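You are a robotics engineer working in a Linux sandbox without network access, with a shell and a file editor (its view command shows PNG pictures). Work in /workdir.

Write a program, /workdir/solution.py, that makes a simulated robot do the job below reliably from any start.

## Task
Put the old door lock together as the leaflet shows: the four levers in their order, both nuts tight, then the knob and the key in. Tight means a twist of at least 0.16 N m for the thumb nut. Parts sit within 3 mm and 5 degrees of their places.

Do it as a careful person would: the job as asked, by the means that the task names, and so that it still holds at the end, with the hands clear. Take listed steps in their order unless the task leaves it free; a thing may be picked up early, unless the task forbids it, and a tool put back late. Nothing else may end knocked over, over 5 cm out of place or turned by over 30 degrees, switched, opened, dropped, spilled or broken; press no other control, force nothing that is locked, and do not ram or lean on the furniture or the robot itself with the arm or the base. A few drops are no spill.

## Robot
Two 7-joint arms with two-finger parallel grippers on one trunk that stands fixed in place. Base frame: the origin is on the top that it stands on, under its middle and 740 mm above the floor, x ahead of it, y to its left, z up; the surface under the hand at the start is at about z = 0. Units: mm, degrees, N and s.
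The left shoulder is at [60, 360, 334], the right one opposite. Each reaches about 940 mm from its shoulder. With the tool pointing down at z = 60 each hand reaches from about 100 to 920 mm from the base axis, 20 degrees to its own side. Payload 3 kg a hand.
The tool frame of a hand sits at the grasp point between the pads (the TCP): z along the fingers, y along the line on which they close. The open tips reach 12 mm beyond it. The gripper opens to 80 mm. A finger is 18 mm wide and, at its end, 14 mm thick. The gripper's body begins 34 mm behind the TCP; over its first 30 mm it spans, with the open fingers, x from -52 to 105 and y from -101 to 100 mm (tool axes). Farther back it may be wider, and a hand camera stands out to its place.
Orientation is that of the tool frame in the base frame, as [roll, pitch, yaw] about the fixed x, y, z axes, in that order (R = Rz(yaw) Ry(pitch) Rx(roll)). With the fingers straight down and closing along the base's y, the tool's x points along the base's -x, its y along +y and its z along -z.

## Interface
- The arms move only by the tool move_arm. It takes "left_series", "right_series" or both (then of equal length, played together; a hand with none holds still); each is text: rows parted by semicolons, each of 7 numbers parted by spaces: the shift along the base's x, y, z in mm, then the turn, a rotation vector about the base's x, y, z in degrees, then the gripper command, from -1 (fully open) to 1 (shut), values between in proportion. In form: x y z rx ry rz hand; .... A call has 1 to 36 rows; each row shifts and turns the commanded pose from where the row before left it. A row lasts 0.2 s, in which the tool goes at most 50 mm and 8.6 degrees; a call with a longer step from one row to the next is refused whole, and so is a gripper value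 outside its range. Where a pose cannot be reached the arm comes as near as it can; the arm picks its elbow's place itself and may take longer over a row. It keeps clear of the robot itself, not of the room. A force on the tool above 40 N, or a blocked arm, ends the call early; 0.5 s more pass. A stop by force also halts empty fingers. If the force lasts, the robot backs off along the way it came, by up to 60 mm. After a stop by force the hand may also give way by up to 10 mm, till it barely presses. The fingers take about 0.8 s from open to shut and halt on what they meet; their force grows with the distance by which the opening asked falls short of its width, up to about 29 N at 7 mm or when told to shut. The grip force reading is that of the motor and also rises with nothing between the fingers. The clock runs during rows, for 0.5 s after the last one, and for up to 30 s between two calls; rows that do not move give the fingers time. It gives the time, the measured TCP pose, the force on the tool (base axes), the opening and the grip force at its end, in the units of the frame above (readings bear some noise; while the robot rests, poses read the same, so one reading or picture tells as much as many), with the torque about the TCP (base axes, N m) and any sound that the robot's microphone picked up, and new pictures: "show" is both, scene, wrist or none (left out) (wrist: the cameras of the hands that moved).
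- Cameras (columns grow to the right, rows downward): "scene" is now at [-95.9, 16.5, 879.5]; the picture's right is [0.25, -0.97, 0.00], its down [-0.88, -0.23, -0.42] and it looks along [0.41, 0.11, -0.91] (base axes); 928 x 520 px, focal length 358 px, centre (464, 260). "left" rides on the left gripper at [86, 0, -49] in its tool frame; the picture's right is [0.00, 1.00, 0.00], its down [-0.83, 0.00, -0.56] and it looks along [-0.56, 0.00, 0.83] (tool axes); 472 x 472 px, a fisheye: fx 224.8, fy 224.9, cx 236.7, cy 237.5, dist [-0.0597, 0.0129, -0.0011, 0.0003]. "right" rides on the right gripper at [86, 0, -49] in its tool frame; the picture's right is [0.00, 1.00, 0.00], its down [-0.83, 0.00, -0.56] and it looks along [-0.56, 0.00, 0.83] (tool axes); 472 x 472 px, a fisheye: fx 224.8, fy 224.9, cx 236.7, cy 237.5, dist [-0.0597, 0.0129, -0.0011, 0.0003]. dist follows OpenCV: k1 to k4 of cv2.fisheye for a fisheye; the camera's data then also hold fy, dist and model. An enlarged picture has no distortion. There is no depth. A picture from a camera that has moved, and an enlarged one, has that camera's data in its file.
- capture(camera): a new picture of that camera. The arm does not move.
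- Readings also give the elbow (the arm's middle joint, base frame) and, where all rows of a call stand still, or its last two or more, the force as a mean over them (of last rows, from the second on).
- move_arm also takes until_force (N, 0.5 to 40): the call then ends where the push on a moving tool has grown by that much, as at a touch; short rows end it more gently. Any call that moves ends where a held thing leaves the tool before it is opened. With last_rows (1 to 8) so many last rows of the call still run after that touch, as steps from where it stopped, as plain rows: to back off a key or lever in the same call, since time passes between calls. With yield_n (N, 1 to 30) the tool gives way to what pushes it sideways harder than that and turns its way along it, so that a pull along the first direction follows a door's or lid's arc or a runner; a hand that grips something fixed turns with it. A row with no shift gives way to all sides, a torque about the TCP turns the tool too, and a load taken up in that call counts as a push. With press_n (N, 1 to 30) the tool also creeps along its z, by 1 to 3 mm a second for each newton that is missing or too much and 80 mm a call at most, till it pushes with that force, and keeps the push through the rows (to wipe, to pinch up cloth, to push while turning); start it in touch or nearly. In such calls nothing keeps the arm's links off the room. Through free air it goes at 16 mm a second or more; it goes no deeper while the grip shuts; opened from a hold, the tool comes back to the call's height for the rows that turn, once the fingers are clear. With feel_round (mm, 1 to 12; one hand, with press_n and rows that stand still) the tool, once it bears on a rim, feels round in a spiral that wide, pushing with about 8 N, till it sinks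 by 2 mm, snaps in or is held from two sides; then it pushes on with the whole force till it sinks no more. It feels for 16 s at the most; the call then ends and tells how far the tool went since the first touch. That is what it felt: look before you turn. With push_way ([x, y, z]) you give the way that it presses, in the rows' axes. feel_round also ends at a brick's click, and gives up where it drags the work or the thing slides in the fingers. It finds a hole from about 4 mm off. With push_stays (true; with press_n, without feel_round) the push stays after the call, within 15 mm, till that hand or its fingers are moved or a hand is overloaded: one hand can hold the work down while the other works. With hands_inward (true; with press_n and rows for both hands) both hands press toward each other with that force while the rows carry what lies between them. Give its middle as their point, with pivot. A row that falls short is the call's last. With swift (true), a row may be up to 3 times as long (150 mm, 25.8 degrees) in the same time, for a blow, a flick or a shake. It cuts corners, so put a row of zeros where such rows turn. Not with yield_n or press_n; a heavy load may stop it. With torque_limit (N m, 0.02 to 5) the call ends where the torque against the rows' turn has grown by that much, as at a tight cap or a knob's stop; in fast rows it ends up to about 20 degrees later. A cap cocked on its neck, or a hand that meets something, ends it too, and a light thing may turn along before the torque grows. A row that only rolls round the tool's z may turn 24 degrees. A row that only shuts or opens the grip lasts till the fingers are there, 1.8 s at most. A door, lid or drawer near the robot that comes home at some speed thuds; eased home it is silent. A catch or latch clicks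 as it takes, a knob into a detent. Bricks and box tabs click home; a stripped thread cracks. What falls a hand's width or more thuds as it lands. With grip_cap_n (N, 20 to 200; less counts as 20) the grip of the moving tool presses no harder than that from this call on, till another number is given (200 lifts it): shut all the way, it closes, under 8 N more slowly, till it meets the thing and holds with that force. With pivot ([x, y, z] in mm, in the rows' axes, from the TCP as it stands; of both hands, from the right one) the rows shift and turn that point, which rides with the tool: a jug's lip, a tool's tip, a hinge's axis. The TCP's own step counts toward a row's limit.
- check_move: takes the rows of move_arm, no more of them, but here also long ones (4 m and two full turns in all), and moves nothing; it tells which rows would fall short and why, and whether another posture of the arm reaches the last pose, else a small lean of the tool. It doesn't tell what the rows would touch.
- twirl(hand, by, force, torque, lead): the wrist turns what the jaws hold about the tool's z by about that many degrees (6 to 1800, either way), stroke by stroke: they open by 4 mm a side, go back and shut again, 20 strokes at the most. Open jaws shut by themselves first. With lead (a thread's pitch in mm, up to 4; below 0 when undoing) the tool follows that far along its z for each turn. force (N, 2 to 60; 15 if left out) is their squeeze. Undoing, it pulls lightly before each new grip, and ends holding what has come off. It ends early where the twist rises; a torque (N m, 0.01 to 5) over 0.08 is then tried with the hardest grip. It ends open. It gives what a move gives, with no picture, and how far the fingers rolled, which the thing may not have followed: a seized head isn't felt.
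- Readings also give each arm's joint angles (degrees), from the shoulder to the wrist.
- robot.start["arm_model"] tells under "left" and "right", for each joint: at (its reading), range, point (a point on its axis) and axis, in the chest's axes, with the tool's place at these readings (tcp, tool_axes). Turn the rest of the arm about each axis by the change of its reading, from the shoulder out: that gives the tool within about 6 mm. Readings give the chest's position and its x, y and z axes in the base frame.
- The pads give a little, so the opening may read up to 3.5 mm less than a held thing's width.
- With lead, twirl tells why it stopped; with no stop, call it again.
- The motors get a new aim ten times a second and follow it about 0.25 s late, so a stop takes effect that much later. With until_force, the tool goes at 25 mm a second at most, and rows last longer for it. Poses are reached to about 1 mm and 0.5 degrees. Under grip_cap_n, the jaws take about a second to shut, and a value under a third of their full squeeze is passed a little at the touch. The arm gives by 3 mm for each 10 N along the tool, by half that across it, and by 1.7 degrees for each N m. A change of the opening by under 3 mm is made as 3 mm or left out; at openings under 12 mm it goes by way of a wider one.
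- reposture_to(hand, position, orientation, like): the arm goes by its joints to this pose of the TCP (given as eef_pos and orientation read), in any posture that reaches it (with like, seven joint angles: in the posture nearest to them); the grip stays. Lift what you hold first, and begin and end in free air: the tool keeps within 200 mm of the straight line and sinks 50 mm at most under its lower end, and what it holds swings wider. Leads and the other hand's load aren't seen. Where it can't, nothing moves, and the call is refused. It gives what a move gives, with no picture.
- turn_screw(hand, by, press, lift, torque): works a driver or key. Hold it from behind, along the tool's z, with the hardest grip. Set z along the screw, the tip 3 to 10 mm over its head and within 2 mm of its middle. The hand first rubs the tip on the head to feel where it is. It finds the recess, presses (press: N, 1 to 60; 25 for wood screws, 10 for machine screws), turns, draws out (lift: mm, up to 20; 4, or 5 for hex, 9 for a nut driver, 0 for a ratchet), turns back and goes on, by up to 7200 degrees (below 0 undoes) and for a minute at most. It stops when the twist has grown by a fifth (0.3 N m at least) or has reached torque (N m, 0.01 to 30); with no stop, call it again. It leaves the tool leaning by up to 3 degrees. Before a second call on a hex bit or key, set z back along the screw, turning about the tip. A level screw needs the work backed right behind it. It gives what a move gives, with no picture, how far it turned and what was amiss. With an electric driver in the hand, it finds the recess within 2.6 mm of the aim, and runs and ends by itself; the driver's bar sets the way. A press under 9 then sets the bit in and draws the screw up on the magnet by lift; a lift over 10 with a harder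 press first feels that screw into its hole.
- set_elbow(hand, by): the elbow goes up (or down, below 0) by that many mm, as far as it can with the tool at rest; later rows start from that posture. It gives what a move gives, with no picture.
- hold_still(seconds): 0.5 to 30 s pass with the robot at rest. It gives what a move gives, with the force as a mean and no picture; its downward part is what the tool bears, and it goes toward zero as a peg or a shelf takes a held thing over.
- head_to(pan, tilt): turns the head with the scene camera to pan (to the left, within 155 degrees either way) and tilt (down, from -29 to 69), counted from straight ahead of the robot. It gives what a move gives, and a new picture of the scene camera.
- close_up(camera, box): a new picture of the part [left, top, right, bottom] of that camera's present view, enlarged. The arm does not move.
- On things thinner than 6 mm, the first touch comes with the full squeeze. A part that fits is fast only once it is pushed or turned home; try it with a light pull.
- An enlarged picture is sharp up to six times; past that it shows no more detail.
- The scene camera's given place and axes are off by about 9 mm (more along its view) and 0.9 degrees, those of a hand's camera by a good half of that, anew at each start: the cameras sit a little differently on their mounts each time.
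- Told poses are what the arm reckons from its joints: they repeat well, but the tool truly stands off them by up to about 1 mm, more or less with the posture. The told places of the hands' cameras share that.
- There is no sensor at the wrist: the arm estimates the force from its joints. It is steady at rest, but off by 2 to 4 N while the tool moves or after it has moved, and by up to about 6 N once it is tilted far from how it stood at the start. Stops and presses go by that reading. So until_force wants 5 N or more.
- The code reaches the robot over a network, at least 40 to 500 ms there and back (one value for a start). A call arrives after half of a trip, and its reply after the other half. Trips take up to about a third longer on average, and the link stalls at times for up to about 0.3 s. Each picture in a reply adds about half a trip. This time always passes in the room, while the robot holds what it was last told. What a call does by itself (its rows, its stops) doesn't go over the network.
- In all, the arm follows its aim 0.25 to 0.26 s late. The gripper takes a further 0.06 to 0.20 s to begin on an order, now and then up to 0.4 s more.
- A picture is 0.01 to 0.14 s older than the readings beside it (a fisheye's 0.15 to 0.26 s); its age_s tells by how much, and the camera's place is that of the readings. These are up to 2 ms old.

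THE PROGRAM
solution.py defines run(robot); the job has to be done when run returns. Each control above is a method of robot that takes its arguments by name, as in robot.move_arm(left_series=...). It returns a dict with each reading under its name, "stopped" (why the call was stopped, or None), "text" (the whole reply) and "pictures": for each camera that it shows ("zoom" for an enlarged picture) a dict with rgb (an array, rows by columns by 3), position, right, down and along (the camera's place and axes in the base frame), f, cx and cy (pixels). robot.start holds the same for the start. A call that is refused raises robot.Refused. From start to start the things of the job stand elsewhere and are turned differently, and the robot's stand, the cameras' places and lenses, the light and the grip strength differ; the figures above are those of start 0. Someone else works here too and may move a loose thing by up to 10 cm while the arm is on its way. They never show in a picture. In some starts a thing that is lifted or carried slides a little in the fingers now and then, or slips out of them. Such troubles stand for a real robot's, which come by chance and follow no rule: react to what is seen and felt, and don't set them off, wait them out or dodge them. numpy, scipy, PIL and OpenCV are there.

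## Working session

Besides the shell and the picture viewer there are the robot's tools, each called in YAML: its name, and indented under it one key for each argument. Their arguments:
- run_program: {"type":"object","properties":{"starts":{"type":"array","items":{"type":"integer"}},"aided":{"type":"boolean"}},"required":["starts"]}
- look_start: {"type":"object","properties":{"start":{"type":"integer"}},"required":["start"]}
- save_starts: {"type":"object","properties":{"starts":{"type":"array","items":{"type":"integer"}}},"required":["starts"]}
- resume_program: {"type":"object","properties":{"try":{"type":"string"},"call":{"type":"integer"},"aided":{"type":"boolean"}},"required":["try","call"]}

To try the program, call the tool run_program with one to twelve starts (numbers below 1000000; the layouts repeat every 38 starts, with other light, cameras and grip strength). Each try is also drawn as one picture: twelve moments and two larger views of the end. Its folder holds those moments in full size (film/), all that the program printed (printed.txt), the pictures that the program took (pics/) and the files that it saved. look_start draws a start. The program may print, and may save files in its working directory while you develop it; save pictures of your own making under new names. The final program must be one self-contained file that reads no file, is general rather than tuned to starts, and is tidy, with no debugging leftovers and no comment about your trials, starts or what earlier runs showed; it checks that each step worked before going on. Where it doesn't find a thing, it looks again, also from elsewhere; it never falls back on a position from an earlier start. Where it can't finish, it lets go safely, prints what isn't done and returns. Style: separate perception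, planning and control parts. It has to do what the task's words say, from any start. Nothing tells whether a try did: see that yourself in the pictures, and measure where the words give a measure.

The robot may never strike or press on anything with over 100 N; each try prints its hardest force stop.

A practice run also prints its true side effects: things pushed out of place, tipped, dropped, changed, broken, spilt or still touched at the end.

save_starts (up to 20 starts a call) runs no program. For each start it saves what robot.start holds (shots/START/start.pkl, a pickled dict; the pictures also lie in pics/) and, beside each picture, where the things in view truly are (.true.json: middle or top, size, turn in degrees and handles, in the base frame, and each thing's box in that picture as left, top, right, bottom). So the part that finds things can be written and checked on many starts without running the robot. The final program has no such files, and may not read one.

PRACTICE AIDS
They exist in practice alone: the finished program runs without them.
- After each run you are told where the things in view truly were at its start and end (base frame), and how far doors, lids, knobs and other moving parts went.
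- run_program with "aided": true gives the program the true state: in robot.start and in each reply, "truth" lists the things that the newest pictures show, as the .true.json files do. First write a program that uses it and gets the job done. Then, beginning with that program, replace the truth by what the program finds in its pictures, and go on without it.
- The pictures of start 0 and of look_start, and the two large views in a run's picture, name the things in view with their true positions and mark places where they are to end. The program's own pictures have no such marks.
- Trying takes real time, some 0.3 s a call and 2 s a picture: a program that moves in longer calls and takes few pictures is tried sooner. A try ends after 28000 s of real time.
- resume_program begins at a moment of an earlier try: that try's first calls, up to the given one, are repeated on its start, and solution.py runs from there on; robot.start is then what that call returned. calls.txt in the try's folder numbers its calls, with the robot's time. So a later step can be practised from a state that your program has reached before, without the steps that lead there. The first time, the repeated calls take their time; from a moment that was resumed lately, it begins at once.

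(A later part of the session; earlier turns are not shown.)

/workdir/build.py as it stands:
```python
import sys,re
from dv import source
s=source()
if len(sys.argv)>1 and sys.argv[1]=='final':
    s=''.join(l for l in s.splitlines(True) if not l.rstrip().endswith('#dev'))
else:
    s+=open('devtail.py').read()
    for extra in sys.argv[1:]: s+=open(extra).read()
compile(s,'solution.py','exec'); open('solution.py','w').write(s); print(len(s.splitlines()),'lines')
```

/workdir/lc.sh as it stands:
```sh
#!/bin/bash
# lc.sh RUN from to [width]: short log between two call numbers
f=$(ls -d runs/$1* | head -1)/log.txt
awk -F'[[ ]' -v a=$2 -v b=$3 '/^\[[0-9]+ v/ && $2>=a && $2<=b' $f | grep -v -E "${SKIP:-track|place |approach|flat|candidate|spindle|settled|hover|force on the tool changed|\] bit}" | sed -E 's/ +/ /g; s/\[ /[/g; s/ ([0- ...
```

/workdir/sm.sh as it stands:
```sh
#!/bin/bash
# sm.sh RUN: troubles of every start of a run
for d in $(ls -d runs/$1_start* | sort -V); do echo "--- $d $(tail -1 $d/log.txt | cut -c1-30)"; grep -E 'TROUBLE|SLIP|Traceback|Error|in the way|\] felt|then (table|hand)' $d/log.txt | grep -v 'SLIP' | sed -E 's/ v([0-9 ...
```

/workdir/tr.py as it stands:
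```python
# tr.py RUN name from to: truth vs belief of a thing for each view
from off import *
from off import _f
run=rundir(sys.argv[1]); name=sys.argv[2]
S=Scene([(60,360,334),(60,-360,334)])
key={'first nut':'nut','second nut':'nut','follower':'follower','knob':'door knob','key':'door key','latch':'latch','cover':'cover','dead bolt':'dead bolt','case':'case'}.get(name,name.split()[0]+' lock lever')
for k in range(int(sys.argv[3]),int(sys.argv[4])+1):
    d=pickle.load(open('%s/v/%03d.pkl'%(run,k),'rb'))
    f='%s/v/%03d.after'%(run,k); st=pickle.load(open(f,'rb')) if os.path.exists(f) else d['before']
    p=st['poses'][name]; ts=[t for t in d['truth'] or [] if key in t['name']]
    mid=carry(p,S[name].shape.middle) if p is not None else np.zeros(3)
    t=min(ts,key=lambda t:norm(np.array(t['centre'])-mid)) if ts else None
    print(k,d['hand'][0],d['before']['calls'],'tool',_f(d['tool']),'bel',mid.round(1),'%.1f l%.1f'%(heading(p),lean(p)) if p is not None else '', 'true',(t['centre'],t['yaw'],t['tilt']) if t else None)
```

View /tmp/a.png

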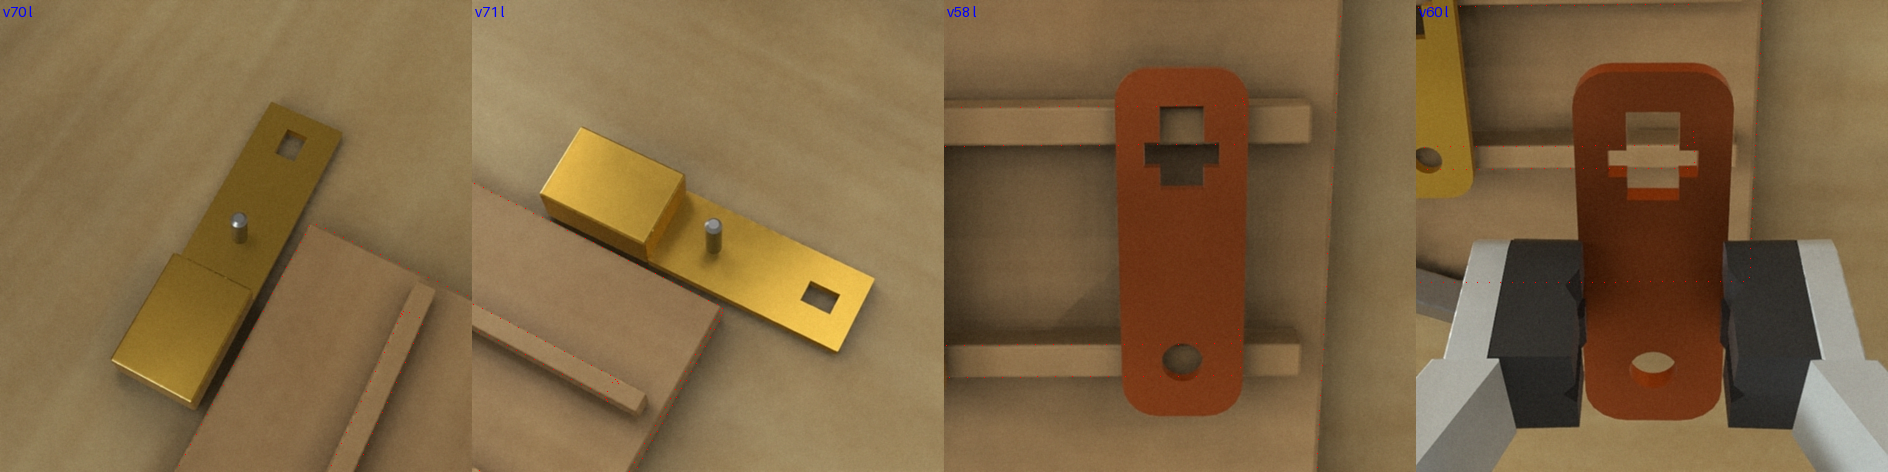

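```bash
cd /workdir; python3 build.py; df -h /workdir | tail -1; du -sh runs
```

```text
2617 lines
/dev/vda        252G  5.8G   76G   8% /
4.1G	runs
```

run_program:
  starts: [5,30,6,3,7,8]
  aided: true

```text
start 5: the program ran to its end; ended at 1386 s after 647 calls; force stops 0; side effects: none; picture: runs/041_start5/film.png
truly, at the start (base frame, mm): dead bolt middle [375.0, 358.0, 8.0], turned 95.0 degrees; brass lock lever middle [268.0, 452.0, 16.0], turned -17.0 degrees; steel lock lever middle [239.0, 356.0, 16.0], turned -17.0 degrees; copper lock lever middle [283.0, 499.0, 16.0], turned -17.0 degrees; black lock lever middle [253.0, 404.0, 16.0], turned -17.0 degrees; latch bolt middle [254.0, 415.0, 24.0], turned -117.0 degrees; brass follower middle [424.0, 248.0, 11.0], turned -145.0 degrees; lock cover middle [173.0, -172.0, 9.0], turned -27.0 degrees; white door knob middle [388.0, -118.0, 16.0], turned 86.0 degrees; iron door key middle [333.0, -255.0, 43.0], turned -105.0 degrees; thumb nut middle [37.0, -224.0, 8.0], turned 3.0 degrees; thumb nut middle [166.0, -18.0, 8.0], turned -165.0 degrees; leaflet middle [544.0, -54.0, 133.0], turned -79.0 degrees; lock parts board middle [248.0, 379.0, 8.0], turned -107.0 degrees; lock case middle [300.0, 50.0, 30.0], turned -90.0 degrees
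truly, at the end (base frame, mm): dead bolt middle [278.0, 88.0, 24.0], turned -90.0 degrees; brass lock lever middle [278.0, 69.0, 20.0], turned -90.0 degrees; steel lock lever middle [278.0, 69.0, 23.0], turned -90.0 degrees; copper lock lever middle [278.0, 69.0, 25.0], turned -90.0 degrees; black lock lever middle [278.0, 69.0, 28.0], turned -90.0 degrees; latch bolt middle [324.0, 66.0, 22.0], turned -90.0 degrees; brass follower middle [301.0, 10.0, 27.0], turned -89.0 degrees; lock cover middle [301.0, 49.0, 43.0], turned -90.0 degrees; white door knob middle [302.0, 10.0, 53.0], turned -180.0 degrees; iron door key middle [306.0, 77.0, 54.0], turned -90.0 degrees; thumb nut middle [306.0, 108.0, 45.0], turned 3.0 degrees; thumb nut middle [267.0, -6.0, 45.0], turned 33.0 degrees

start 30: the program ran to its end; ended at 1312 s after 581 calls; force stops 0; side effects: none; picture: runs/041_start30/film.png
truly, at the start (base frame, mm): dead bolt middle [254.0, 458.0, 8.0], turned 93.0 degrees; brass lock lever middle [331.0, 400.0, 16.0], turned 2.0 degrees; steel lock lever middle [334.0, 300.0, 16.0], turned 2.0 degrees; copper lock lever middle [330.0, 450.0, 16.0], turned 2.0 degrees; black lock lever middle [333.0, 350.0, 18.0], turned 2.0 degrees; latch bolt middle [376.0, 353.0, 19.0], turned 63.0 degrees; brass follower middle [215.0, 179.0, 11.0], turned -10.0 degrees; lock cover middle [161.0, 35.0, 9.0], turned 97.0 degrees; white door knob middle [295.0, -416.0, 33.0], turned -132.0 degrees; iron door key middle [300.0, -321.0, 43.0], turned -106.0 degrees; thumb nut middle [375.0, -153.0, 8.0], turned 38.0 degrees; thumb nut middle [458.0, -231.0, 8.0], turned 155.0 degrees; leaflet middle [644.0, -62.0, 133.0], turned -85.0 degrees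; lock case middle [350.0, 0.0, 30.0], turned -90.0 degrees; lock parts board middle [336.0, 325.0, 8.0], turned -88.0 degrees
truly, at the end (base frame, mm): dead bolt middle [327.0, 37.0, 24.0], turned -90.0 degrees; brass lock lever middle [328.0, 18.0, 20.0], turned -92.0 degrees; steel lock lever middle [328.0, 19.0, 23.0], turned -91.0 degrees; copper lock lever middle [328.0, 18.0, 25.0], turned -91.0 degrees; black lock lever middle [328.0, 19.0, 28.0], turned -90.0 degrees; latch bolt middle [374.0, 15.0, 22.0], turned -90.0 degrees; brass follower middle [350.0, -40.0, 27.0], turned -91.0 degrees; lock cover middle [349.0, 0.0, 43.0], turned -90.0 degrees; white door knob middle [349.0, -41.0, 53.0], turned 179.0 degrees; iron door key middle [355.0, 28.0, 54.0], turned -91.0 degrees; thumb nut middle [355.0, 58.0, 45.0], turned 29.0 degrees; thumb nut middle [315.0, -56.0, 45.0], turned -128.0 degrees

start 6: the program ran to its end; ended at 1336 s after 612 calls; force stops 0; side effects: none; picture: runs/041_start6/film.png
truly, at the start (base frame, mm): dead bolt middle [327.0, 338.0, 22.0], turned -171.0 degrees; brass lock lever middle [249.0, 436.0, 16.0], turned 18.0 degrees; steel lock lever middle [279.0, 341.0, 16.0], turned 18.0 degrees; copper lock lever middle [233.0, 484.0, 16.0], turned 18.0 degrees; black lock lever middle [264.0, 389.0, 16.0], turned 18.0 degrees; latch bolt middle [165.0, 520.0, 12.0], turned 113.0 degrees; brass follower middle [188.0, 78.0, 11.0], turned -139.0 degrees; lock cover middle [162.0, -172.0, 9.0], turned 118.0 degrees; white door knob middle [406.0, -73.0, 33.0], turned -135.0 degrees; iron door key middle [404.0, -254.0, 43.0], turned -114.0 degrees; thumb nut middle [284.0, -388.0, 8.0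], turned -96.0 degrees; thumb nut middle [233.0, -48.0, 8.0], turned -148.0 degrees; leaflet middle [580.0, 137.0, 133.0], turned -92.0 degrees; lock case middle [350.0, 50.0, 30.0], turned -90.0 degrees; lock parts board middle [273.0, 365.0, 8.0], turned -72.0 degrees; knob block middle [424.0, -210.0, 13.0], turned -114.0 degrees
truly, at the end (base frame, mm): dead bolt middle [328.0, 89.0, 24.0], turned -91.0 degrees; brass lock lever middle [328.0, 70.0, 20.0], turned -91.0 degrees; steel lock lever middle [328.0, 70.0, 23.0], turned -91.0 degrees; copper lock lever middle [328.0, 69.0, 25.0], turned -91.0 degrees; black lock lever middle [327.0, 70.0, 28.0], turned -89.0 degrees; latch bolt middle [374.0, 67.0, 22.0], turned -90.0 degrees; lock cover middle [349.0, 50.0, 43.0], turned -90.0 degrees; white door knob middle [349.0, 10.0, 53.0], turned 5.0 degrees; iron door key middle [355.0, 78.0, 54.0], turned -90.0 degrees; thumb nut middle [355.0, 108.0, 45.0], turned 140.0 degrees; thumb nut middle [315.0, -5.0, 45.0], turned -32.0 degrees

start 3: the program ran to its end; ended at 1660 s after 656 calls; force stops 0; side effects: none; picture: runs/041_start3/film.png
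truly, at the start (base frame, mm): dead bolt middle [304.0, 68.0, 25.0], turned -164.0 degrees; brass lock lever middle [319.0, 189.0, 16.0], turned 9.0 degrees; steel lock lever middle [336.0, 91.0, 16.0], turned 9.0 degrees; copper lock lever middle [311.0, 239.0, 16.0], turned 9.0 degrees; black lock lever middle [328.0, 140.0, 16.0], turned 9.0 degrees; latch bolt middle [230.0, 185.0, 14.0], turned -44.0 degrees; brass follower middle [486.0, -110.0, 11.0], turned 41.0 degrees; lock cover middle [127.0, -533.0, 9.0], turned 79.0 degrees; white door knob middle [203.0, -221.0, 33.0], turned -42.0 degrees; iron door key middle [330.0, -540.0, 43.0], turned -109.0 degrees; thumb nut middle [432.0, -646.0, 8.0], turned 8.0 degrees; thumb nut middle [516.0, -444.0, 8.0], turned 97.0 degrees; knob block middle [346.0, -494.0, 13.0], turned -109.0 degrees; leaflet middle [636.0, -193.0, 133.0], turned -90.0 degrees; lock parts board middle [334.0, 116.0, 8.0], turned -81.0 degrees; lock case middle [350.0, -200.0, 30.0], turned -90.0 degrees
truly, at the end (base frame, mm): dead bolt middle [327.0, -163.0, 24.0], turned -90.0 degrees; brass lock lever middle [328.0, -181.0, 20.0], turned -91.0 degrees; steel lock lever middle [327.0, -182.0, 23.0], turned -90.0 degrees; copper lock lever middle [327.0, -182.0, 25.0], turned -90.0 degrees; black lock lever middle [327.0, -182.0, 28.0], turned -90.0 degrees; latch bolt middle [373.0, -185.0, 22.0], turned -91.0 degrees; brass follower middle [349.0, -241.0, 27.0], turned -91.0 degrees; lock cover middle [349.0, -201.0, 43.0], turned -90.0 degrees; white door knob middle [349.0, -241.0, 53.0], turned -1.0 degrees; iron door key middle [355.0, -173.0, 54.0], turned -91.0 degrees; thumb nut middle [315.0, -256.0, 45.0], turned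 94.0 degrees; thumb nut middle [355.0, -142.0, 45.0], turned -5.0 degrees

start 7: the program ran to its end; ended at 1246 s after 555 calls; force stops 0; side effects: none; picture: runs/041_start7/film.png
truly, at the start (base frame, mm): dead bolt middle [175.0, -158.0, 8.0], turned 177.0 degrees; brass lock lever middle [243.0, 280.0, 16.0], turned 9.0 degrees; steel lock lever middle [258.0, 181.0, 16.0], turned 9.0 degrees; copper lock lever middle [235.0, 330.0, 16.0], turned 9.0 degrees; black lock lever middle [250.0, 231.0, 16.0], turned 9.0 degrees; latch bolt middle [290.0, 83.0, 21.0], turned -129.0 degrees; brass follower middle [409.0, 71.0, 11.0], turned -180.0 degrees; lock cover middle [264.0, -330.0, 9.0], turned 146.0 degrees; white door knob middle [335.0, -503.0, 33.0], turned 36.0 degrees; iron door key middle [451.0, -389.0, 43.0], turned -71.0 degrees; thumb nut middle [422.0, -470.0, 8.0], turned -61.0 degrees; leaflet middle [613.0, -106.0, 133.0], turned -92.0 degrees; knob block middle [436.0, -343.0, 13.0], turned -71.0 degrees; lock case middle [350.0, -100.0, 30.0], turned -90.0 degrees
truly, at the end (base frame, mm): dead bolt middle [328.0, -62.0, 24.0], turned -90.0 degrees; brass lock lever middle [328.0, -80.0, 20.0], turned -91.0 degrees; latch bolt middle [373.0, -82.0, 22.0], turned -90.0 degrees; brass follower middle [349.0, -140.0, 27.0], turned -87.0 degrees; lock cover middle [349.0, -100.0, 43.0], turned -90.0 degrees; white door knob middle [348.0, -140.0, 53.0], turned 93.0 degrees; iron door key middle [354.0, -72.0, 54.0], turned -90.0 degrees; thumb nut middle [355.0, -41.0, 45.0], turned 56.0 degrees; thumb nut middle [315.0, -155.0, 45.0], turned -172.0 degrees

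start 8: the program ran to its end; ended at 1315 s after 617 calls; force stops 0; side effects: none; picture: runs/041_start8/film.png
truly, at the start (base frame, mm): dead bolt middle [173.0, 193.0, 16.0], turned -104.0 degrees; brass lock lever middle [229.0, 235.0, 16.0], turned 9.0 degrees; steel lock lever middle [246.0, 136.0, 16.0], turned 10.0 degrees; copper lock lever middle [221.0, 284.0, 16.0], turned 10.0 degrees; black lock lever middle [238.0, 186.0, 16.0], turned 10.0 degrees; latch bolt middle [305.0, 402.0, 6.0], turned -135.0 degrees; brass follower middle [480.0, 163.0, 11.0], turned -122.0 degrees; white door knob middle [251.0, -431.0, 33.0], turned -180.0 degrees; iron door key middle [408.0, -402.0, 43.0], turned -98.0 degrees; thumb nut middle [284.0, -253.0, 8.0], turned 21.0 degrees; thumb nut middle [127.0, -129.0, 8.0], turned 172.0 degrees; leaflet middle [585.0, -127.0, 133.0], turned -88.0 degrees; lock case middle [350.0, -100.0, 30.0], turned -90.0 degrees; knob block middle [415.0, -355.0, 13.0], turned -98.0 degrees; lock parts board middle [244.0, 161.0, 8.0], turned -80.0 degrees
truly, at the end (base frame, mm): dead bolt middle [328.0, -62.0, 24.0], turned -90.0 degrees; brass lock lever middle [327.0, -80.0, 20.0], turned -90.0 degrees; steel lock lever middle [328.0, -80.0, 23.0], turned -91.0 degrees; copper lock lever middle [328.0, -80.0, 25.0], turned -91.0 degrees; black lock lever middle [328.0, -81.0, 28.0], turned -91.0 degrees; latch bolt middle [373.0, -84.0, 22.0], turned -90.0 degrees; brass follower middle [350.0, -139.0, 27.0], turned -88.0 degrees; lock cover middle [350.0, -99.0, 43.0], turned -90.0 degrees; white door knob middle [351.0, -139.0, 53.0], turned 2.0 degrees; iron door key middle [354.0, -72.0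, 54.0], turned -91.0 degrees; thumb nut middle [315.0, -155.0, 45.0], turned -130.0 degrees; thumb nut middle [355.0, -41.0, 45.0], turned -66.0 degrees
```

```bash
cd /workdir; ./sm.sh 041 | cut -c1-170 | head -60; for s in 5 30 6 3 7 8; do tail -1 runs/041_start$s/log.txt; grep -h "twirl" runs/041_start$s/log.txt | cut -c1-150; done
```

```text
--- runs/041_start3 [656 v234 2148s] ===== end (49
[287 v121] then table;[372 v146] then hand;[493 v187] ! the second nut is no longer where it was ;[515 v196] then table;

--- runs/041_start5 [645 v218 1891s] ===== end (49
[166 v65] in the way latch;[181 v68] then table;[415 v150] felt [-0.38 0.35 -0.29 -1.85 -0.33 0. ] [-0.2, -0.4, 1.3];[467 v171] then table;[563 v196] then table;

--- runs/041_start6 [611 v209 1830s] ===== end (47
[186 v72] felt [-1.62 -0.12 4.18 -0.2 -0.53 -0.84] [1.3, 0.4, -0.2];[306 v121] felt [ 0.78 0.93 0.44 -0.59 -0.36 0.7 ] [1.8, -0.7, -1.1];[353 v135] then table;[454 v167] 

--- runs/041_start7 [553 v192 1848s] ===== end (48
[266 v99] felt [-0.84 1.36 1.43 -0.08 -0.1 -1.38] [-0.5, 1.0, 0.8];[421 v153] then table;[444 v159] ! the second nut is no longer where it was ;

--- runs/041_start8 [615 v193 1709s] ===== end (48
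[345 v115] then table;[444 v146] ! the first nut slipped out of the fingers ;[510 v166] felt [-1.19 -0.7 5.31 0.05 0.34 0. ] [-1.7, -0.3, 1.5];[538 v171] then table;

--- runs/041_start30 [580 v211 1844s] ===== end (51
[195 v78] felt [-0.93 0.26 6.32 -0.55 -0.04 -1. ] [1.6, -0.5, 0.5];[231 v102] in the way latch;[234 v103] ! the latch is no longer where it was ;[239 v105] in the way lat

[645 v218 1891s] ===== end (493 MB)
[504 v182 1006s] twirl 720 0.25 None 720.00 <305.7 107.7 56.5 | -179.5 -0.2 119.0>
[506 v182 1103s] twirl 720 0.25 None 720.00 <304.9 107.6 52.6 | -179.5 0.0 118.2>
[508 v182 1222s] twirl 720 0.25 None 720.00 <305.3 107.6 52.2 | -179.4 -0.3 117.6>
[510 v182 1264s] stopped twirl the twist at the wrist rose to the torque asked for
[510 v182 1264s] twirl 720 0.25 the twist at the wrist rose to the torque asked for 2.00 <306.0 106.7 53.2 | -179.9 -0.2 -72.4>
[537 v191 1398s] twirl 720 0.25 None 720.00 <265.7 -6.4 60.8 | -179.5 -0.6 -90.8>
[539 v191 1515s] twirl 720 0.25 None 720.00 <266.5 -6.5 52.5 | 179.6 -0.5 -91.2>
[541 v191 1636s] twirl 720 0.25 None 720.00 <265.4 -6.7 52.6 | -179.1 0.1 -91.9>
[543 v191 1699s] stopped twirl the twist at the wrist rose to the torque asked for
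[543 v191 1699s] twirl 720 0.25 the twist at the wrist rose to the torque asked for 174.00 <266.8 -6.5 52.2 | 180.0 0.3 -104.6>
[580 v211 1844s] ===== end (519 MB)
[473 v182 1024s] twirl 720 0.25 None 720.00 <354.8 58.4 57.1 | -179.9 0.2 -30.1>
[475 v182 1124s] twirl 720 0.25 None 720.00 <354.9 58.7 49.9 | -179.4 -0.4 -30.7>
[477 v182 1260s] twirl 720 0.25 None 720.00 <355.1 58.7 51.3 | -179.3 0.4 -31.1>
[479 v182 1289s] stopped twirl the twist at the wrist rose to the torque asked for
[479 v182 1289s] twirl 720 0.25 the twist at the wrist rose to the torque asked for 11.00 <355.3 58.4 53.8 | -179.9 0.1 -45.8>
[505 v191 1411s] twirl 720 0.25 None 720.00 <315.6 -56.5 57.4 | -179.7 -0.4 120.3>
[507 v191 1530s] twirl 720 0.25 None 720.00 <316.3 -56.6 52.1 | 180.0 0.2 120.4>
[509 v191 1672s] twirl 720 0.25 None 720.00 <315.9 -55.6 52.1 | 179.7 -0.7 119.1>
[511 v191 1703s] stopped twirl the twist at the wrist rose to the torque asked for
[511 v191 1703s] twirl 720 0.25 the twist at the wrist rose to the torque asked for 12.00 <315.1 -56.3 52.9 | -180.0 0.3 97.7>
[611 v209 1830s] ===== end (476 MB)
[496 v178 1002s] twirl 720 0.25 None 720.00 <356.3 107.9 58.6 | -179.8 1.1 -31.4>
[498 v178 1111s] twirl 720 0.25 None 720.00 <354.6 108.2 51.3 | -179.8 0.3 -31.9>
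[500 v178 1247s] twirl 720 0.25 None 720.00 <355.3 108.4 51.4 | -179.9 0.5 -33.1>
[502 v178 1281s] stopped twirl the twist at the wrist rose to the torque asked for
[502 v178 1281s] twirl 720 0.25 the twist at the wrist rose to the torque asked for 11.00 <355.1 108.2 53.3 | -180.0 0.2 -54.3>
[532 v187 1409s] twirl 720 0.25 None 720.00 <315.5 -5.3 58.5 | -179.8 -1.0 30.0>
[534 v187 1538s] twirl 720 0.25 None 720.00 <315.8 -5.0 52.3 | -179.5 0.5 29.0>
[536 v187 1677s] twirl 720 0.25 None 720.00 <315.5 -5.2 51.9 | -179.6 0.9 28.9>
[538 v187 1708s] stopped twirl the twist at the wrist rose to the torque asked for
[538 v187 1708s] twirl 720 0.25 the twist at the wrist rose to the torque asked for 11.00 <315.6 -5.3 52.6 | -179.9 -0.1 13.5>
[656 v234 2148s] ===== end (499 MB)
[478 v183 1110s] twirl 720 0.25 None 720.00 <355.4 -142.3 57.3 | 179.6 -0.1 89.1>
[480 v183 1231s] twirl 720 0.25 None 720.00 <355.1 -142.2 51.6 | 179.9 -0.2 88.5>
[482 v183 1350s] twirl 720 0.25 None 720.00 <354.7 -142.4 51.6 | 179.7 0.2 88.4>
[484 v183 1395s] stopped twirl the twist at the wrist rose to the torque asked for
[484 v183 1395s] twirl 720 0.25 the twist at the wrist rose to the torque asked for 11.00 <354.7 -141.5 53.1 | -180.0 -0.1 -109.8>
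[557 v207 1599s] twirl 720 0.25 None 720.00 <315.2 -256.2 57.2 | -179.4 -0.1 -61.5>
[559 v207 1691s] twirl 720 0.25 None 720.00 <315.0 -255.0 52.5 | -179.8 -0.0 -61.3>
[561 v207 1811s] twirl 720 0.25 None 720.00 <314.9 -255.4 51.8 | -179.7 0.2 -62.0>
[563 v207 1955s] twirl 720 0.25 None 467.00 <315.1 -254.9 54.2 | 179.9 0.4 -7.7>
[565 v207 1984s] stopped twirl the twist at the wrist rose to the torque asked for
[565 v207 1984s] twirl 720 0.25 the twist at the wrist rose to the torque asked for 1.00 <315.3 -255.6 52.7 | -179.9 -0.1 -12.8>
[553 v192 1848s] ===== end (485 MB)
[400 v148 891s] twirl 720 0.25 None 720.00 <354.8 -40.8 56.2 | -179.1 -1.5 -179.9>
[402 v148 1005s] twirl 720 0.25 None 720.00 <354.7 -41.4 50.6 | -179.8 0.7 179.3>
[404 v148 1135s] twirl 720 0.25 None 720.00 <354.9 -41.2 50.7 | 179.6 -0.5 178.9>
[406 v148 1205s] stopped twirl the twist at the wrist rose to the torque asked for
[406 v148 1205s] twirl 720 0.25 the twist at the wrist rose to the torque asked for 69.00 <354.5 -41.1 52.7 | 179.9 -0.4 94.6>
[480 v172 1450s] twirl 720 0.25 None 720.00 <314.7 -155.5 57.4 | -179.1 0.7 0.1>
[482 v172 1570s] twirl 720 0.25 None 720.00 <314.5 -155.5 53.5 | -179.8 -0.1 0.0>
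[484 v172 1699s] twirl 720 0.25 None 720.00 <314.9 -155.6 53.9 | -179.2 0.6 -0.2>
[486 v172 1736s] stopped twirl the twist at the wrist rose to the torque asked for
[486 v172 1736s] twirl 720 0.25 the twist at the wrist rose to the torque asked for 2.00 <316.2 -155.7 53.0 | 179.9 -0.1 -6.4>
[615 v193 1709s] ===== end (483 MB)
[477 v157 931s] twirl 720 0.25 None 720.00 <355.0 -41.3 56.9 | 179.7 -0.6 29.6>
[479 v157 1026s] twirl 720 0.25 None 720.00 <355.0 -41.2 51.7 | 180.0 -0.6 29.2>
[481 v157 1143s] twirl 720 0.25 None 720.00 <354.7 -41.6 52.6 | -179.0 0.4 29.0>
[483 v157 1178s] stopped twirl the twist at the wrist rose to the torque asked for
[483 v157 1178s] twirl 720 0.25 the twist at the wrist rose to the torque asked for 11.00 <356.7 -41.1 54.7 | 180.0 -0.1 9.1>
[511 v166 1311s] twirl 720 0.25 None 720.00 <316.2 -155.1 57.9 | 179.8 -0.4 -0.2>
[513 v166 1415s] twirl 720 0.25 None 720.00 <315.4 -155.1 52.0 | -179.4 0.4 -0.5>
[515 v166 1531s] twirl 720 0.25 None 720.00 <315.5 -155.3 51.6 | -179.7 -0.2 -1.2>
[517 v166 1561s] stopped twirl the twist at the wrist rose to the torque asked for
[517 v166 1561s] twirl 720 0.25 the twist at the wrist rose to the torque asked for 11.00 <317.1 -156.0 52.8 | 179.9 -0.2 -24.4>
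```

```bash
cd /workdir; awk '/^#(473|475|477|478|479) /{p=1} /^#(474|476|480) /{p=0} p' runs/041_start30/replies.txt | grep -v -E "elbow|joint|chest|head|left_" | cut -c1-330; cat exp_measure.py | head -5; ls runs | head -50 | tr '\n' ' '
```

```text
#473 twirl {'hand': 'left', 'by': 720, 'torque': 0.25, 'lead': 1.0, 'force': 25}
time_s: 878.3
right_eef_pos: [364.8, -578.2, 495.9]
right_orientation: [-180.0, -18.0, 165.0]
right_contact_force: [-1.0, -1.3, -1.6]
right_mean force: [-0.85, -1.21, -1.56]
right_wrist_torque: [0.3, -0.15, -0.14]
right_finger_gap: 22.0
right_gripper_force: 0.0
fingers rolled: 720.0
strokes: 5
#475 twirl {'hand': 'left', 'by': 720, 'torque': 0.25, 'lead': 1.0, 'force': 25}
time_s: 929.5
right_eef_pos: [364.8, -578.2, 495.9]
right_orientation: [-180.0, -18.0, 165.0]
right_contact_force: [-0.8, -1.3, -1.9]
right_mean force: [-0.82, -1.31, -1.85]
right_wrist_torque: [0.32, -0.11, -0.11]
right_finger_gap: 22.0
right_gripper_force: 0.0
fingers rolled: 720.0
strokes: 5
#477 twirl {'hand': 'left', 'by': 720, 'torque': 0.25, 'lead': 1.0, 'force': 25}
time_s: 980.9
right_eef_pos: [364.8, -578.2, 495.9]
right_orientation: [-180.0, -18.0, 165.0]
right_contact_force: [-1.1, -1.4, -1.8]
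right_mean force: [-1.04, -1.36, -1.81]
right_wrist_torque: [0.3, -0.16, -0.13]
right_finger_gap: 22.0
right_gripper_force: 0.1
fingers rolled: 720.0
strokes: 5
time_s: 982.0
right_eef_pos: [364.8, -578.2, 495.9]
right_orientation: [-180.0, -18.0, 165.0]
right_contact_force: [-1.1, -1.3, -1.7]
right_wrist_torque: [0.28, -0.15, -0.14]
right_finger_gap: 22.0
right_gripper_force: 0.1
#479 twirl {'hand': 'left', 'by': 720, 'torque': 0.25, 'lead': 1.0, 'force': 25}
time_s: 994.2
right_eef_pos: [364.8, -578.2, 495.9]
right_orientation: [-180.0, -18.0, 165.0]
right_contact_force: [-0.7, -1.3, -1.8]
right_mean force: [-0.75, -1.26, -1.91]
right_wrist_torque: [0.27, -0.12, -0.13]
right_finger_gap: 22.0
right_gripper_force: 0.0
fingers rolled: 11.0
strokes: 2
stopped: the twist at the wrist rose to the torque asked for
def views(x,h,name,c,half,vs,extra=()):
    s=1 if h=='left' else -1
    b=np.degrees(np.arctan2(c[1]-s*360,c[0]-60))
    for k,(yaw,tilt,dist) in enumerate(vs):
        if rep(x,h,aim(c,b+yaw,tilt,dist),quiet=True):
002_start1 004_start0 005_start0 006_start16 007_start2 007_start9 008_start0 008_start1 008_start10 008_start11 008_start2 008_start3 008_start4 008_start5 008_start6 008_start7 008_start8 008_start9 009_start19 010_start19 011_start19 012_start0 013_start13 013_start14 013_start18 013_start2 013_start3 013_start31 013_start33 013_start36 013_start5 013_start6 013_start9 014_start0 015_start0 016_start0 017_start19 018_start19 019_start19 020_start19 021_start19 022_start19 023_start19 024_start22 024_start23 024_start27 024_start36 025_start19 026_start27 027_start27 
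```

```bash
cd /workdir; export OPENBLAS_NUM_THREADS=1; for a in "30 180 183" "30 189 192" "6 176 179" "5 180 183" "5 189 192"; do set -- $a; n="first nut"; [ $2 -gt 185 ] && n="second nut"; echo start $1; python3 tr.py 041_start$1 "$n" $2 $3 | sed -E 's/tool <[^>]*>//'; done
```

```text
start 30
180 l 464  bel [355.7  58.2  66. ] -0.6 l0.1 true ([355.0, 58.0, 66.0], 37.0, 0)
181 l 465  bel [355.7  58.2  66. ] -0.6 l0.1 true ([355.0, 58.0, 66.0], 37.0, 0)
182 l 481  bel [355.1  58.5  45.3] -0.4 l0.3 true ([355.0, 58.0, 45.0], 29.0, 0)
183 l 482  bel [355.1  58.5  45.3] -0.4 l0.3 true ([355.0, 58.0, 45.0], 29.0, 0)
start 30
189 r 501  bel [316.6 -56.9  66.3] 90.0 l0.4 true ([317.0, -57.0, 66.0], -111.0, 0)
190 r 502  bel [316.6 -56.9  66.3] 90.0 l0.4 true ([317.0, -57.0, 66.0], -111.0, 0)
191 r 513  bel [314.9 -55.8  45.9] 91.9 l0.2 true ([315.0, -56.0, 45.0], -128.0, 0)
192 r 514  bel [314.9 -55.8  45.9] 91.9 l0.2 true ([315.0, -56.0, 45.0], -128.0, 0)
start 6
176 l 487  bel [355.5 108.   64.8] -118.9 l0.2 true ([356.0, 108.0, 64.0], 154.0, 0)
177 l 488  bel [355.5 108.   64.8] -118.9 l0.2 true ([356.0, 108.0, 64.0], 154.0, 0)
178 l 504  bel [355.3 108.2  45.3] -118.8 l0.1 true ([355.0, 108.0, 45.0], 140.0, 0)
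179 l 505  bel [355.3 108.2  45.3] -118.8 l0.1 true ([355.0, 108.0, 45.0], 140.0, 0)
start 5
180 r 495  bel [306.  107.5  65.5] 119.6 l0.3 true ([306.0, 108.0, 65.0], 19.0, 1)
181 r 496  bel [306.  107.5  65.5] 119.6 l0.3 true ([306.0, 108.0, 65.0], 19.0, 1)
182 r 512  bel [305.7 106.6  44.8] 119.8 l1.2 true ([306.0, 107.0, 45.0], 2.0, 0)
183 r 513  bel [305.7 106.6  44.8] 119.8 l1.2 true ([306.0, 107.0, 45.0], 2.0, 0)
start 5
189 r 533  bel [266.4  -7.8  65.8] 30.4 l0.7 true ([266.0, -7.0, 65.0], -135.0, 1)
190 r 534  bel [266.4  -7.8  65.8] 30.4 l0.7 true ([266.0, -7.0, 65.0], -135.0, 1)
191 r 545  bel [266.3  -7.5  44.9] 29.0 l0.3 true ([267.0, -6.0, 45.0], 33.0, 0)
192 r 546  bel [266.3  -7.5  44.9] 29.0 l0.3 true ([267.0, -6.0, 45.0], 33.0, 0)
```

run_program:
  starts: [10,11,12,13,14,15]
  aided: true

```text
start 10: the program ran to its end; ended at 1633 s after 646 calls; force stops 0; side effects: none; picture: runs/042_start10/film.png
truly, at the start (base frame, mm): dead bolt middle [216.0, -194.0, 8.0], turned -142.0 degrees; brass lock lever middle [257.0, 256.0, 16.0], turned -16.0 degrees; steel lock lever middle [230.0, 160.0, 16.0], turned -16.0 degrees; copper lock lever middle [271.0, 304.0, 16.0], turned -16.0 degrees; black lock lever middle [243.0, 208.0, 16.0], turned -16.0 degrees; latch bolt middle [225.0, 390.0, 6.0], turned 133.0 degrees; brass follower middle [368.0, 60.0, 11.0], turned -173.0 degrees; lock cover middle [280.0, -332.0, 9.0], turned -24.0 degrees; white door knob middle [410.0, -533.0, 33.0], turned 89.0 degrees; iron door key middle [422.0, -410.0, 43.0], turned -101.0 degrees; thumb nut middle [339.0, -220.0, 8.0], turned 136.0 degrees; thumb nut middle [236.0, -532.0, 8.0], turned 69.0 degrees; leaflet middle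 [616.0, -193.0, 133.0], turned -84.0 degrees; knob block middle [431.0, -363.0, 13.0], turned -101.0 degrees; lock case middle [350.0, -100.0, 30.0], turned -90.0 degrees
truly, at the end (base frame, mm): dead bolt middle [328.0, -61.0, 24.0], turned -90.0 degrees; brass lock lever middle [328.0, -80.0, 20.0], turned -90.0 degrees; brass follower middle [349.0, -139.0, 27.0], turned -89.0 degrees; lock cover middle [349.0, -100.0, 43.0], turned -90.0 degrees; white door knob middle [349.0, -139.0, 53.0], turned 4.0 degrees; iron door key middle [355.0, -72.0, 54.0], turned -90.0 degrees; thumb nut middle [355.0, -41.0, 45.0], turned -28.0 degrees; thumb nut middle [315.0, -155.0, 45.0], turned 81.0 degrees

start 11: the program ran to its end; ended at 1491 s after 655 calls; force stops 0; side effects: none; picture: runs/042_start11/film.png
truly, at the start (base frame, mm): dead bolt middle [327.0, 74.0, 23.0], turned -169.0 degrees; brass lock lever middle [278.0, 173.0, 16.0], turned 5.0 degrees; steel lock lever middle [288.0, 73.0, 16.0], turned 5.0 degrees; copper lock lever middle [274.0, 223.0, 16.0], turned 5.0 degrees; black lock lever middle [283.0, 123.0, 16.0], turned 5.0 degrees; latch bolt middle [365.0, 253.0, 6.0], turned 158.0 degrees; brass follower middle [483.0, -287.0, 11.0], turned 116.0 degrees; lock cover middle [168.0, -526.0, 9.0], turned -174.0 degrees; white door knob middle [213.0, -312.0, 33.0], turned -88.0 degrees; iron door key middle [455.0, -462.0, 43.0], turned -88.0 degrees; thumb nut middle [489.0, -527.0, 8.0], turned 100.0 degrees; thumb nut middle [330.0, -383.0, 8.0], turned 179.0 degrees; knob block middle [453.0, -414.0, 13.0], turned -88.0 degrees; leaflet middle [631.0, -240.0, 133.0], turned -89.0 degrees; lock parts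 board middle [287.0, 98.0, 8.0], turned -85.0 degrees; lock case middle [350.0, -200.0, 30.0], turned -90.0 degrees
truly, at the end (base frame, mm): dead bolt middle [328.0, -162.0, 24.0], turned -91.0 degrees; brass lock lever middle [328.0, -181.0, 20.0], turned -91.0 degrees; black lock lever middle [328.0, -181.0, 28.0], turned -91.0 degrees; latch bolt middle [374.0, -184.0, 22.0], turned -90.0 degrees; brass follower middle [350.0, -240.0, 27.0], turned -94.0 degrees; lock cover middle [350.0, -199.0, 43.0], turned -90.0 degrees; white door knob middle [350.0, -239.0, 53.0], turned -6.0 degrees; iron door key middle [355.0, -172.0, 54.0], turned -90.0 degrees; thumb nut middle [315.0, -255.0, 45.0], turned -129.0 degrees; thumb nut middle [356.0, -142.0, 45.0], turned 72.0 degrees

start 12: the program ran to its end; ended at 1462 s after 693 calls; force stops 0; side effects: none; picture: runs/042_start12/film.png
truly, at the start (base frame, mm): dead bolt middle [391.0, 402.0, 20.0], turned -174.0 degrees; brass lock lever middle [345.0, 422.0, 16.0], turned 8.0 degrees; steel lock lever middle [359.0, 323.0, 16.0], turned 8.0 degrees; copper lock lever middle [338.0, 471.0, 16.0], turned 8.0 degrees; black lock lever middle [352.0, 372.0, 16.0], turned 8.0 degrees; latch bolt middle [182.0, 186.0, 6.0], turned -78.0 degrees; brass follower middle [453.0, 70.0, 11.0], turned 140.0 degrees; lock cover middle [130.0, -189.0, 9.0], turned 30.0 degrees; white door knob middle [148.0, 34.0, 33.0], turned 105.0 degrees; iron door key middle [420.0, -229.0, 43.0], turned -65.0 degrees; thumb nut middle [253.0, -223.0, 8.0], turned -141.0 degrees; thumb nut middle [322.0, -381.0, 8.0], turned 149.0 degrees; leaflet middle [601.0, 92.0, 133.0], turned -86.0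 degrees; knob block middle [400.0, -185.0, 13.0], turned -65.0 degrees; lock parts board middle [358.0, 348.0, 8.0], turned -82.0 degrees; lock case middle [300.0, 50.0, 30.0], turned -90.0 degrees
truly, at the end (base frame, mm): dead bolt middle [277.0, 88.0, 24.0], turned -90.0 degrees; brass lock lever middle [277.0, 68.0, 20.0], turned -88.0 degrees; steel lock lever middle [277.0, 68.0, 23.0], turned -89.0 degrees; copper lock lever middle [277.0, 68.0, 25.0], turned -88.0 degrees; black lock lever middle [277.0, 68.0, 28.0], turned -89.0 degrees; latch bolt middle [323.0, 65.0, 22.0], turned -90.0 degrees; brass follower middle [299.0, 10.0, 27.0], turned 82.0 degrees; lock cover middle [299.0, 50.0, 43.0], turned -90.0 degrees; white door knob middle [298.0, 10.0, 53.0], turned 82.0 degrees; iron door key middle [304.0, 77.0, 54.0], turned -90.0 degrees; thumb nut middle [305.0, 108.0, 45.0], turned 110.0 degrees; thumb nut middle [265.0, -6.0, 47.0], turned 107.0 degrees

start 13: the program ran to its end; ended at 1360 s after 607 calls; force stops 0; side effects: none; picture: runs/042_start13/film.png
truly, at the start (base frame, mm): dead bolt middle [297.0, 355.0, 14.0], turned -48.0 degrees; brass lock lever middle [283.0, 256.0, 16.0], turned 1.0 degrees; steel lock lever middle [285.0, 156.0, 16.0], turned 1.0 degrees; copper lock lever middle [282.0, 306.0, 16.0], turned 1.0 degrees; black lock lever middle [285.0, 207.0, 16.0], turned 1.0 degrees; latch bolt middle [293.0, 190.0, 24.0], turned -84.0 degrees; brass follower middle [472.0, -24.0, 11.0], turned -60.0 degrees; lock cover middle [241.0, -360.0, 9.0], turned -48.0 degrees; white door knob middle [627.0, -386.0, 33.0], turned -125.0 degrees; iron door key middle [438.0, -338.0,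 43.0], turned -104.0 degrees; thumb nut middle [230.0, -139.0, 8.0], turned -74.0 degrees; leaflet middle [641.0, -111.0, 133.0], turned -89.0 degrees; knob block middle [449.0, -290.0, 13.0], turned -104.0 degrees; lock case middle [350.0, -100.0, 30.0], turned -90.0 degrees; lock parts board middle [287.0, 181.0, 8.0], turned -89.0 degrees
truly, at the end (base frame, mm): dead bolt middle [328.0, -63.0, 24.0], turned -90.0 degrees; brass follower middle [350.0, -141.0, 27.0], turned 86.0 degrees; lock cover middle [351.0, -101.0, 43.0], turned -90.0 degrees; white door knob middle [350.0, -141.0, 53.0], turned -5.0 degrees; iron door key middle [355.0, -72.0, 54.0], turned -90.0 degrees; thumb nut middle [356.0, -42.0, 45.0], turned -109.0 degrees; thumb nut middle [316.0, -156.0, 45.0], turned 92.0 degrees

start 14: the program ran to its end; ended at 2090 s after 986 calls; force stops 0; side effects: none; picture: runs/042_start14/film.png
truly, at the start (base frame, mm): dead bolt middle [372.0, 393.0, 16.0], turned -53.0 degrees; brass lock lever middle [295.0, 353.0, 16.0], turned -22.0 degrees; steel lock lever middle [258.0, 260.0, 16.0], turned -22.0 degrees; copper lock lever middle [314.0, 399.0, 16.0], turned -22.0 degrees; black lock lever middle [277.0, 307.0, 16.0], turned -22.0 degrees; latch bolt middle [341.0, 220.0, 11.0], turned 40.0 degrees; brass follower middle [513.0, 327.0, 11.0], turned 176.0 degrees; lock cover middle [324.0, -276.0, 9.0], turned -88.0 degrees; white door knob middle [91.0, -228.0, 33.0], turned -140.0 degrees; iron door key middle [471.0, -246.0, 43.0], turned -102.0 degrees; thumb nut middle [199.0, 61.0, 8.0], turned 47.0 degrees; thumb nut middle [259.0, -419.0, 8.0], turned -124.0 degrees; leaflet middle [653.0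, -25.0, 133.0], turned -93.0 degrees; knob block middle [481.0, -198.0, 13.0], turned -102.0 degrees; lock case middle [350.0, 0.0, 30.0], turned -90.0 degrees; lock parts board middle [269.0, 283.0, 8.0], turned -112.0 degrees
truly, at the end (base frame, mm): dead bolt middle [328.0, 39.0, 24.0], turned -90.0 degrees; brass lock lever middle [328.0, 19.0, 20.0], turned -91.0 degrees; steel lock lever middle [328.0, 20.0, 23.0], turned -90.0 degrees; copper lock lever middle [328.0, 19.0, 25.0], turned -90.0 degrees; black lock lever middle [328.0, 19.0, 28.0], turned -91.0 degrees; latch bolt middle [374.0, 19.0, 22.0], turned -89.0 degrees; brass follower middle [350.0, -39.0, 27.0], turned -89.0 degrees; lock cover middle [351.0, 1.0, 43.0], turned -90.0 degrees; white door knob middle [350.0, -38.0, 53.0], turned 1.0 degrees; iron door key middle [442.0, 244.0, 13.0], turned -117.0 degrees; thumb nut middle [316.0, -56.0, 45.0], turned -78.0 degrees; thumb nut middle [355.0, 58.0, 44.0], turned 53.0 degrees
Stopped, because the key is not found. Not done: key.

start 15: the program ran to its end; ended at 1482 s after 651 calls; force stops 0; side effects: none; picture: runs/042_start15/film.png
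truly, at the start (base frame, mm): dead bolt middle [238.0, 191.0, 23.0], turned -160.0 degrees; brass lock lever middle [257.0, 373.0, 16.0], turned -5.0 degrees; steel lock lever middle [247.0, 274.0, 16.0], turned -5.0 degrees; copper lock lever middle [263.0, 423.0, 16.0], turned -4.0 degrees; black lock lever middle [252.0, 323.0, 16.0], turned -5.0 degrees; latch bolt middle [329.0, 444.0, 14.0], turned -138.0 degrees; brass follower middle [447.0, -135.0, 11.0], turned -102.0 degrees; lock cover middle [182.0, -220.0, 9.0], turned -118.0 degrees; white door knob middle [468.0, -233.0, 33.0], turned 157.0 degrees; iron door key middle [364.0, -317.0, 43.0], turned -64.0 degrees; thumb nut middle [557.0, -352.0, 8.0], turned -15.0 degrees; thumb nut middle [269.0, -480.0, 8.0], turned 83.0 degrees; leaflet middle [634.0, -58.0, 133.0], turned -94.0 degrees; lock parts board middle [252.0, 298.0, 8.0], turned -95.0 degrees; knob block middle [343.0, -274.0, 13.0], turned -64.0 degrees; lock case middle [350.0, 0.0, 30.0], turned -90.0 degrees
truly, at the end (base frame, mm): dead bolt middle [328.0, 38.0, 24.0], turned -90.0 degrees; latch bolt middle [374.0, 15.0, 22.0], turned -90.0 degrees; brass follower middle [351.0, -40.0, 27.0], turned 88.0 degrees; lock cover middle [350.0, 0.0, 43.0], turned -90.0 degrees; white door knob middle [351.0, -40.0, 53.0], turned 85.0 degrees; iron door key middle [356.0, 28.0, 54.0], turned -90.0 degrees; thumb nut middle [356.0, 58.0, 45.0], turned 111.0 degrees; thumb nut middle [316.0, -56.0, 45.0], turned 151.0 degrees
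```

```bash
cd /workdir; grep -n "===== second nut" runs/042_start12/log.txt; SKIP="track|place |approach|flat|candidate|spindle|settled|hover|\] bit" ./lc.sh 042_start12 500 660 190 | sed -n '/second nut/,/===== knob/p' | head -40; echo; ./lc.sh 042_start14 560 1000 150 | sed -n '/===== key/,$p' | head -60
```

```text
275:[415 v151 1272s] ===== second nut (480 MB)
```

```bash
cd /workdir; cat sm.sh; for s in 10 11 12 13 14 15; do echo "-- $s: $(grep -E 'TROUBLE|SLIP|in the way|felt|REFUSED' runs/042_start$s/log.txt | sed -E 's/ v[0-9]+ [0-9]+s\]//; s/TROUBLE the//; s/felt.*/felt/' | cut -c1-60 | tr '\n' ';')"; done
```

```text
#!/bin/bash
# sm.sh RUN: troubles of every start of a run
for d in $(ls -d runs/$1_start* | sort -V); do echo "--- $d $(tail -1 $d/log.txt | cut -c1-30)"; grep -E 'TROUBLE|SLIP|Traceback|Error|in the way|\] felt|then (table|hand)' $d/log.txt | grep -v 'SLIP' | sed -E 's/ v([0-9]+) [0-9]+s\]/ v\1]/; s/ +/ /g; s/(then \w+).*/\1/; s/TROUBLE/!/' | cut -c1-${2:-90} | tr '\n' ';' | cut -c1-${3:-900}; echo; done
-- 10: [160 REFUSED reposture_to was refused: it found no way there;[218 REFUSED reposture_to was refused: it found no way there;[228 REFUSED reposture_to was refused: it found no way there;[255 SLIP the black lever slipped out of the fingers stopped;[255  black lever slipped out of the fingers ;[389 REFUSED reposture_to was refused: it found no way there;[393  cover is no longer where it was ;[395 REFUSED reposture_to was refused: it found no way there;
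-- 11: [201  steel lever is no longer where it was ;[217  steel lever is no longer where it was ;[224  steel lever is no longer where it was ;[232  steel lever is no longer where it was ;[241  steel lever is no longer where it was ;[320 felt;[478 felt;[512 felt;[581 felt;[592 REFUSED reposture_to was refused: it found no way there;
-- 12: [193 felt;[342  fingers do not get to the cover ;[417 REFUSED reposture_to was refused: it found no way there;[481 felt;[489 felt;[497 felt;[510 felt;[523 felt;[524  knob does not go in ;[569 felt;[580 felt;[587 felt;[598 felt;[609 felt;[610  knob does not go in ;
-- 13: [149 felt;[153 in the way latch;[183 REFUSED reposture_to was refused: it found no way there;[244 REFUSED reposture_to was refused: it found no way there;[387 REFUSED reposture_to was refused: it found no way there;[531 felt;
-- 14: [149 REFUSED reposture_to was refused: it found no way there;[182 REFUSED reposture_to was refused: it found no way there;[235 REFUSED reposture_to was refused: it found no way there;[248 REFUSED reposture_to was refused: it found no way there;[325 felt;[469 felt;[650 felt;[657 felt;[666 felt;[673 felt;[684 felt;[685  key does not go in ;[745 felt;[818 felt;[829 felt;[840 felt;[846 felt;[853 felt;[854  key does not go in ;
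-- 15: [156 REFUSED reposture_to was refused: it found no way there;[174 REFUSED reposture_to was refused: it found no way there;[210 SLIP the copper lever slipped out of the fingers stoppe;[210  copper lever slipped out of the fingers ;[247 REFUSED reposture_to was refused: it found no way there;[358 REFUSED reposture_to was refused: it found no way there;[399 SLIP the first nut slipped out of the fingers stopped i;[399  first nut slipped out of the fingers ;[490 felt;[560 felt;
```

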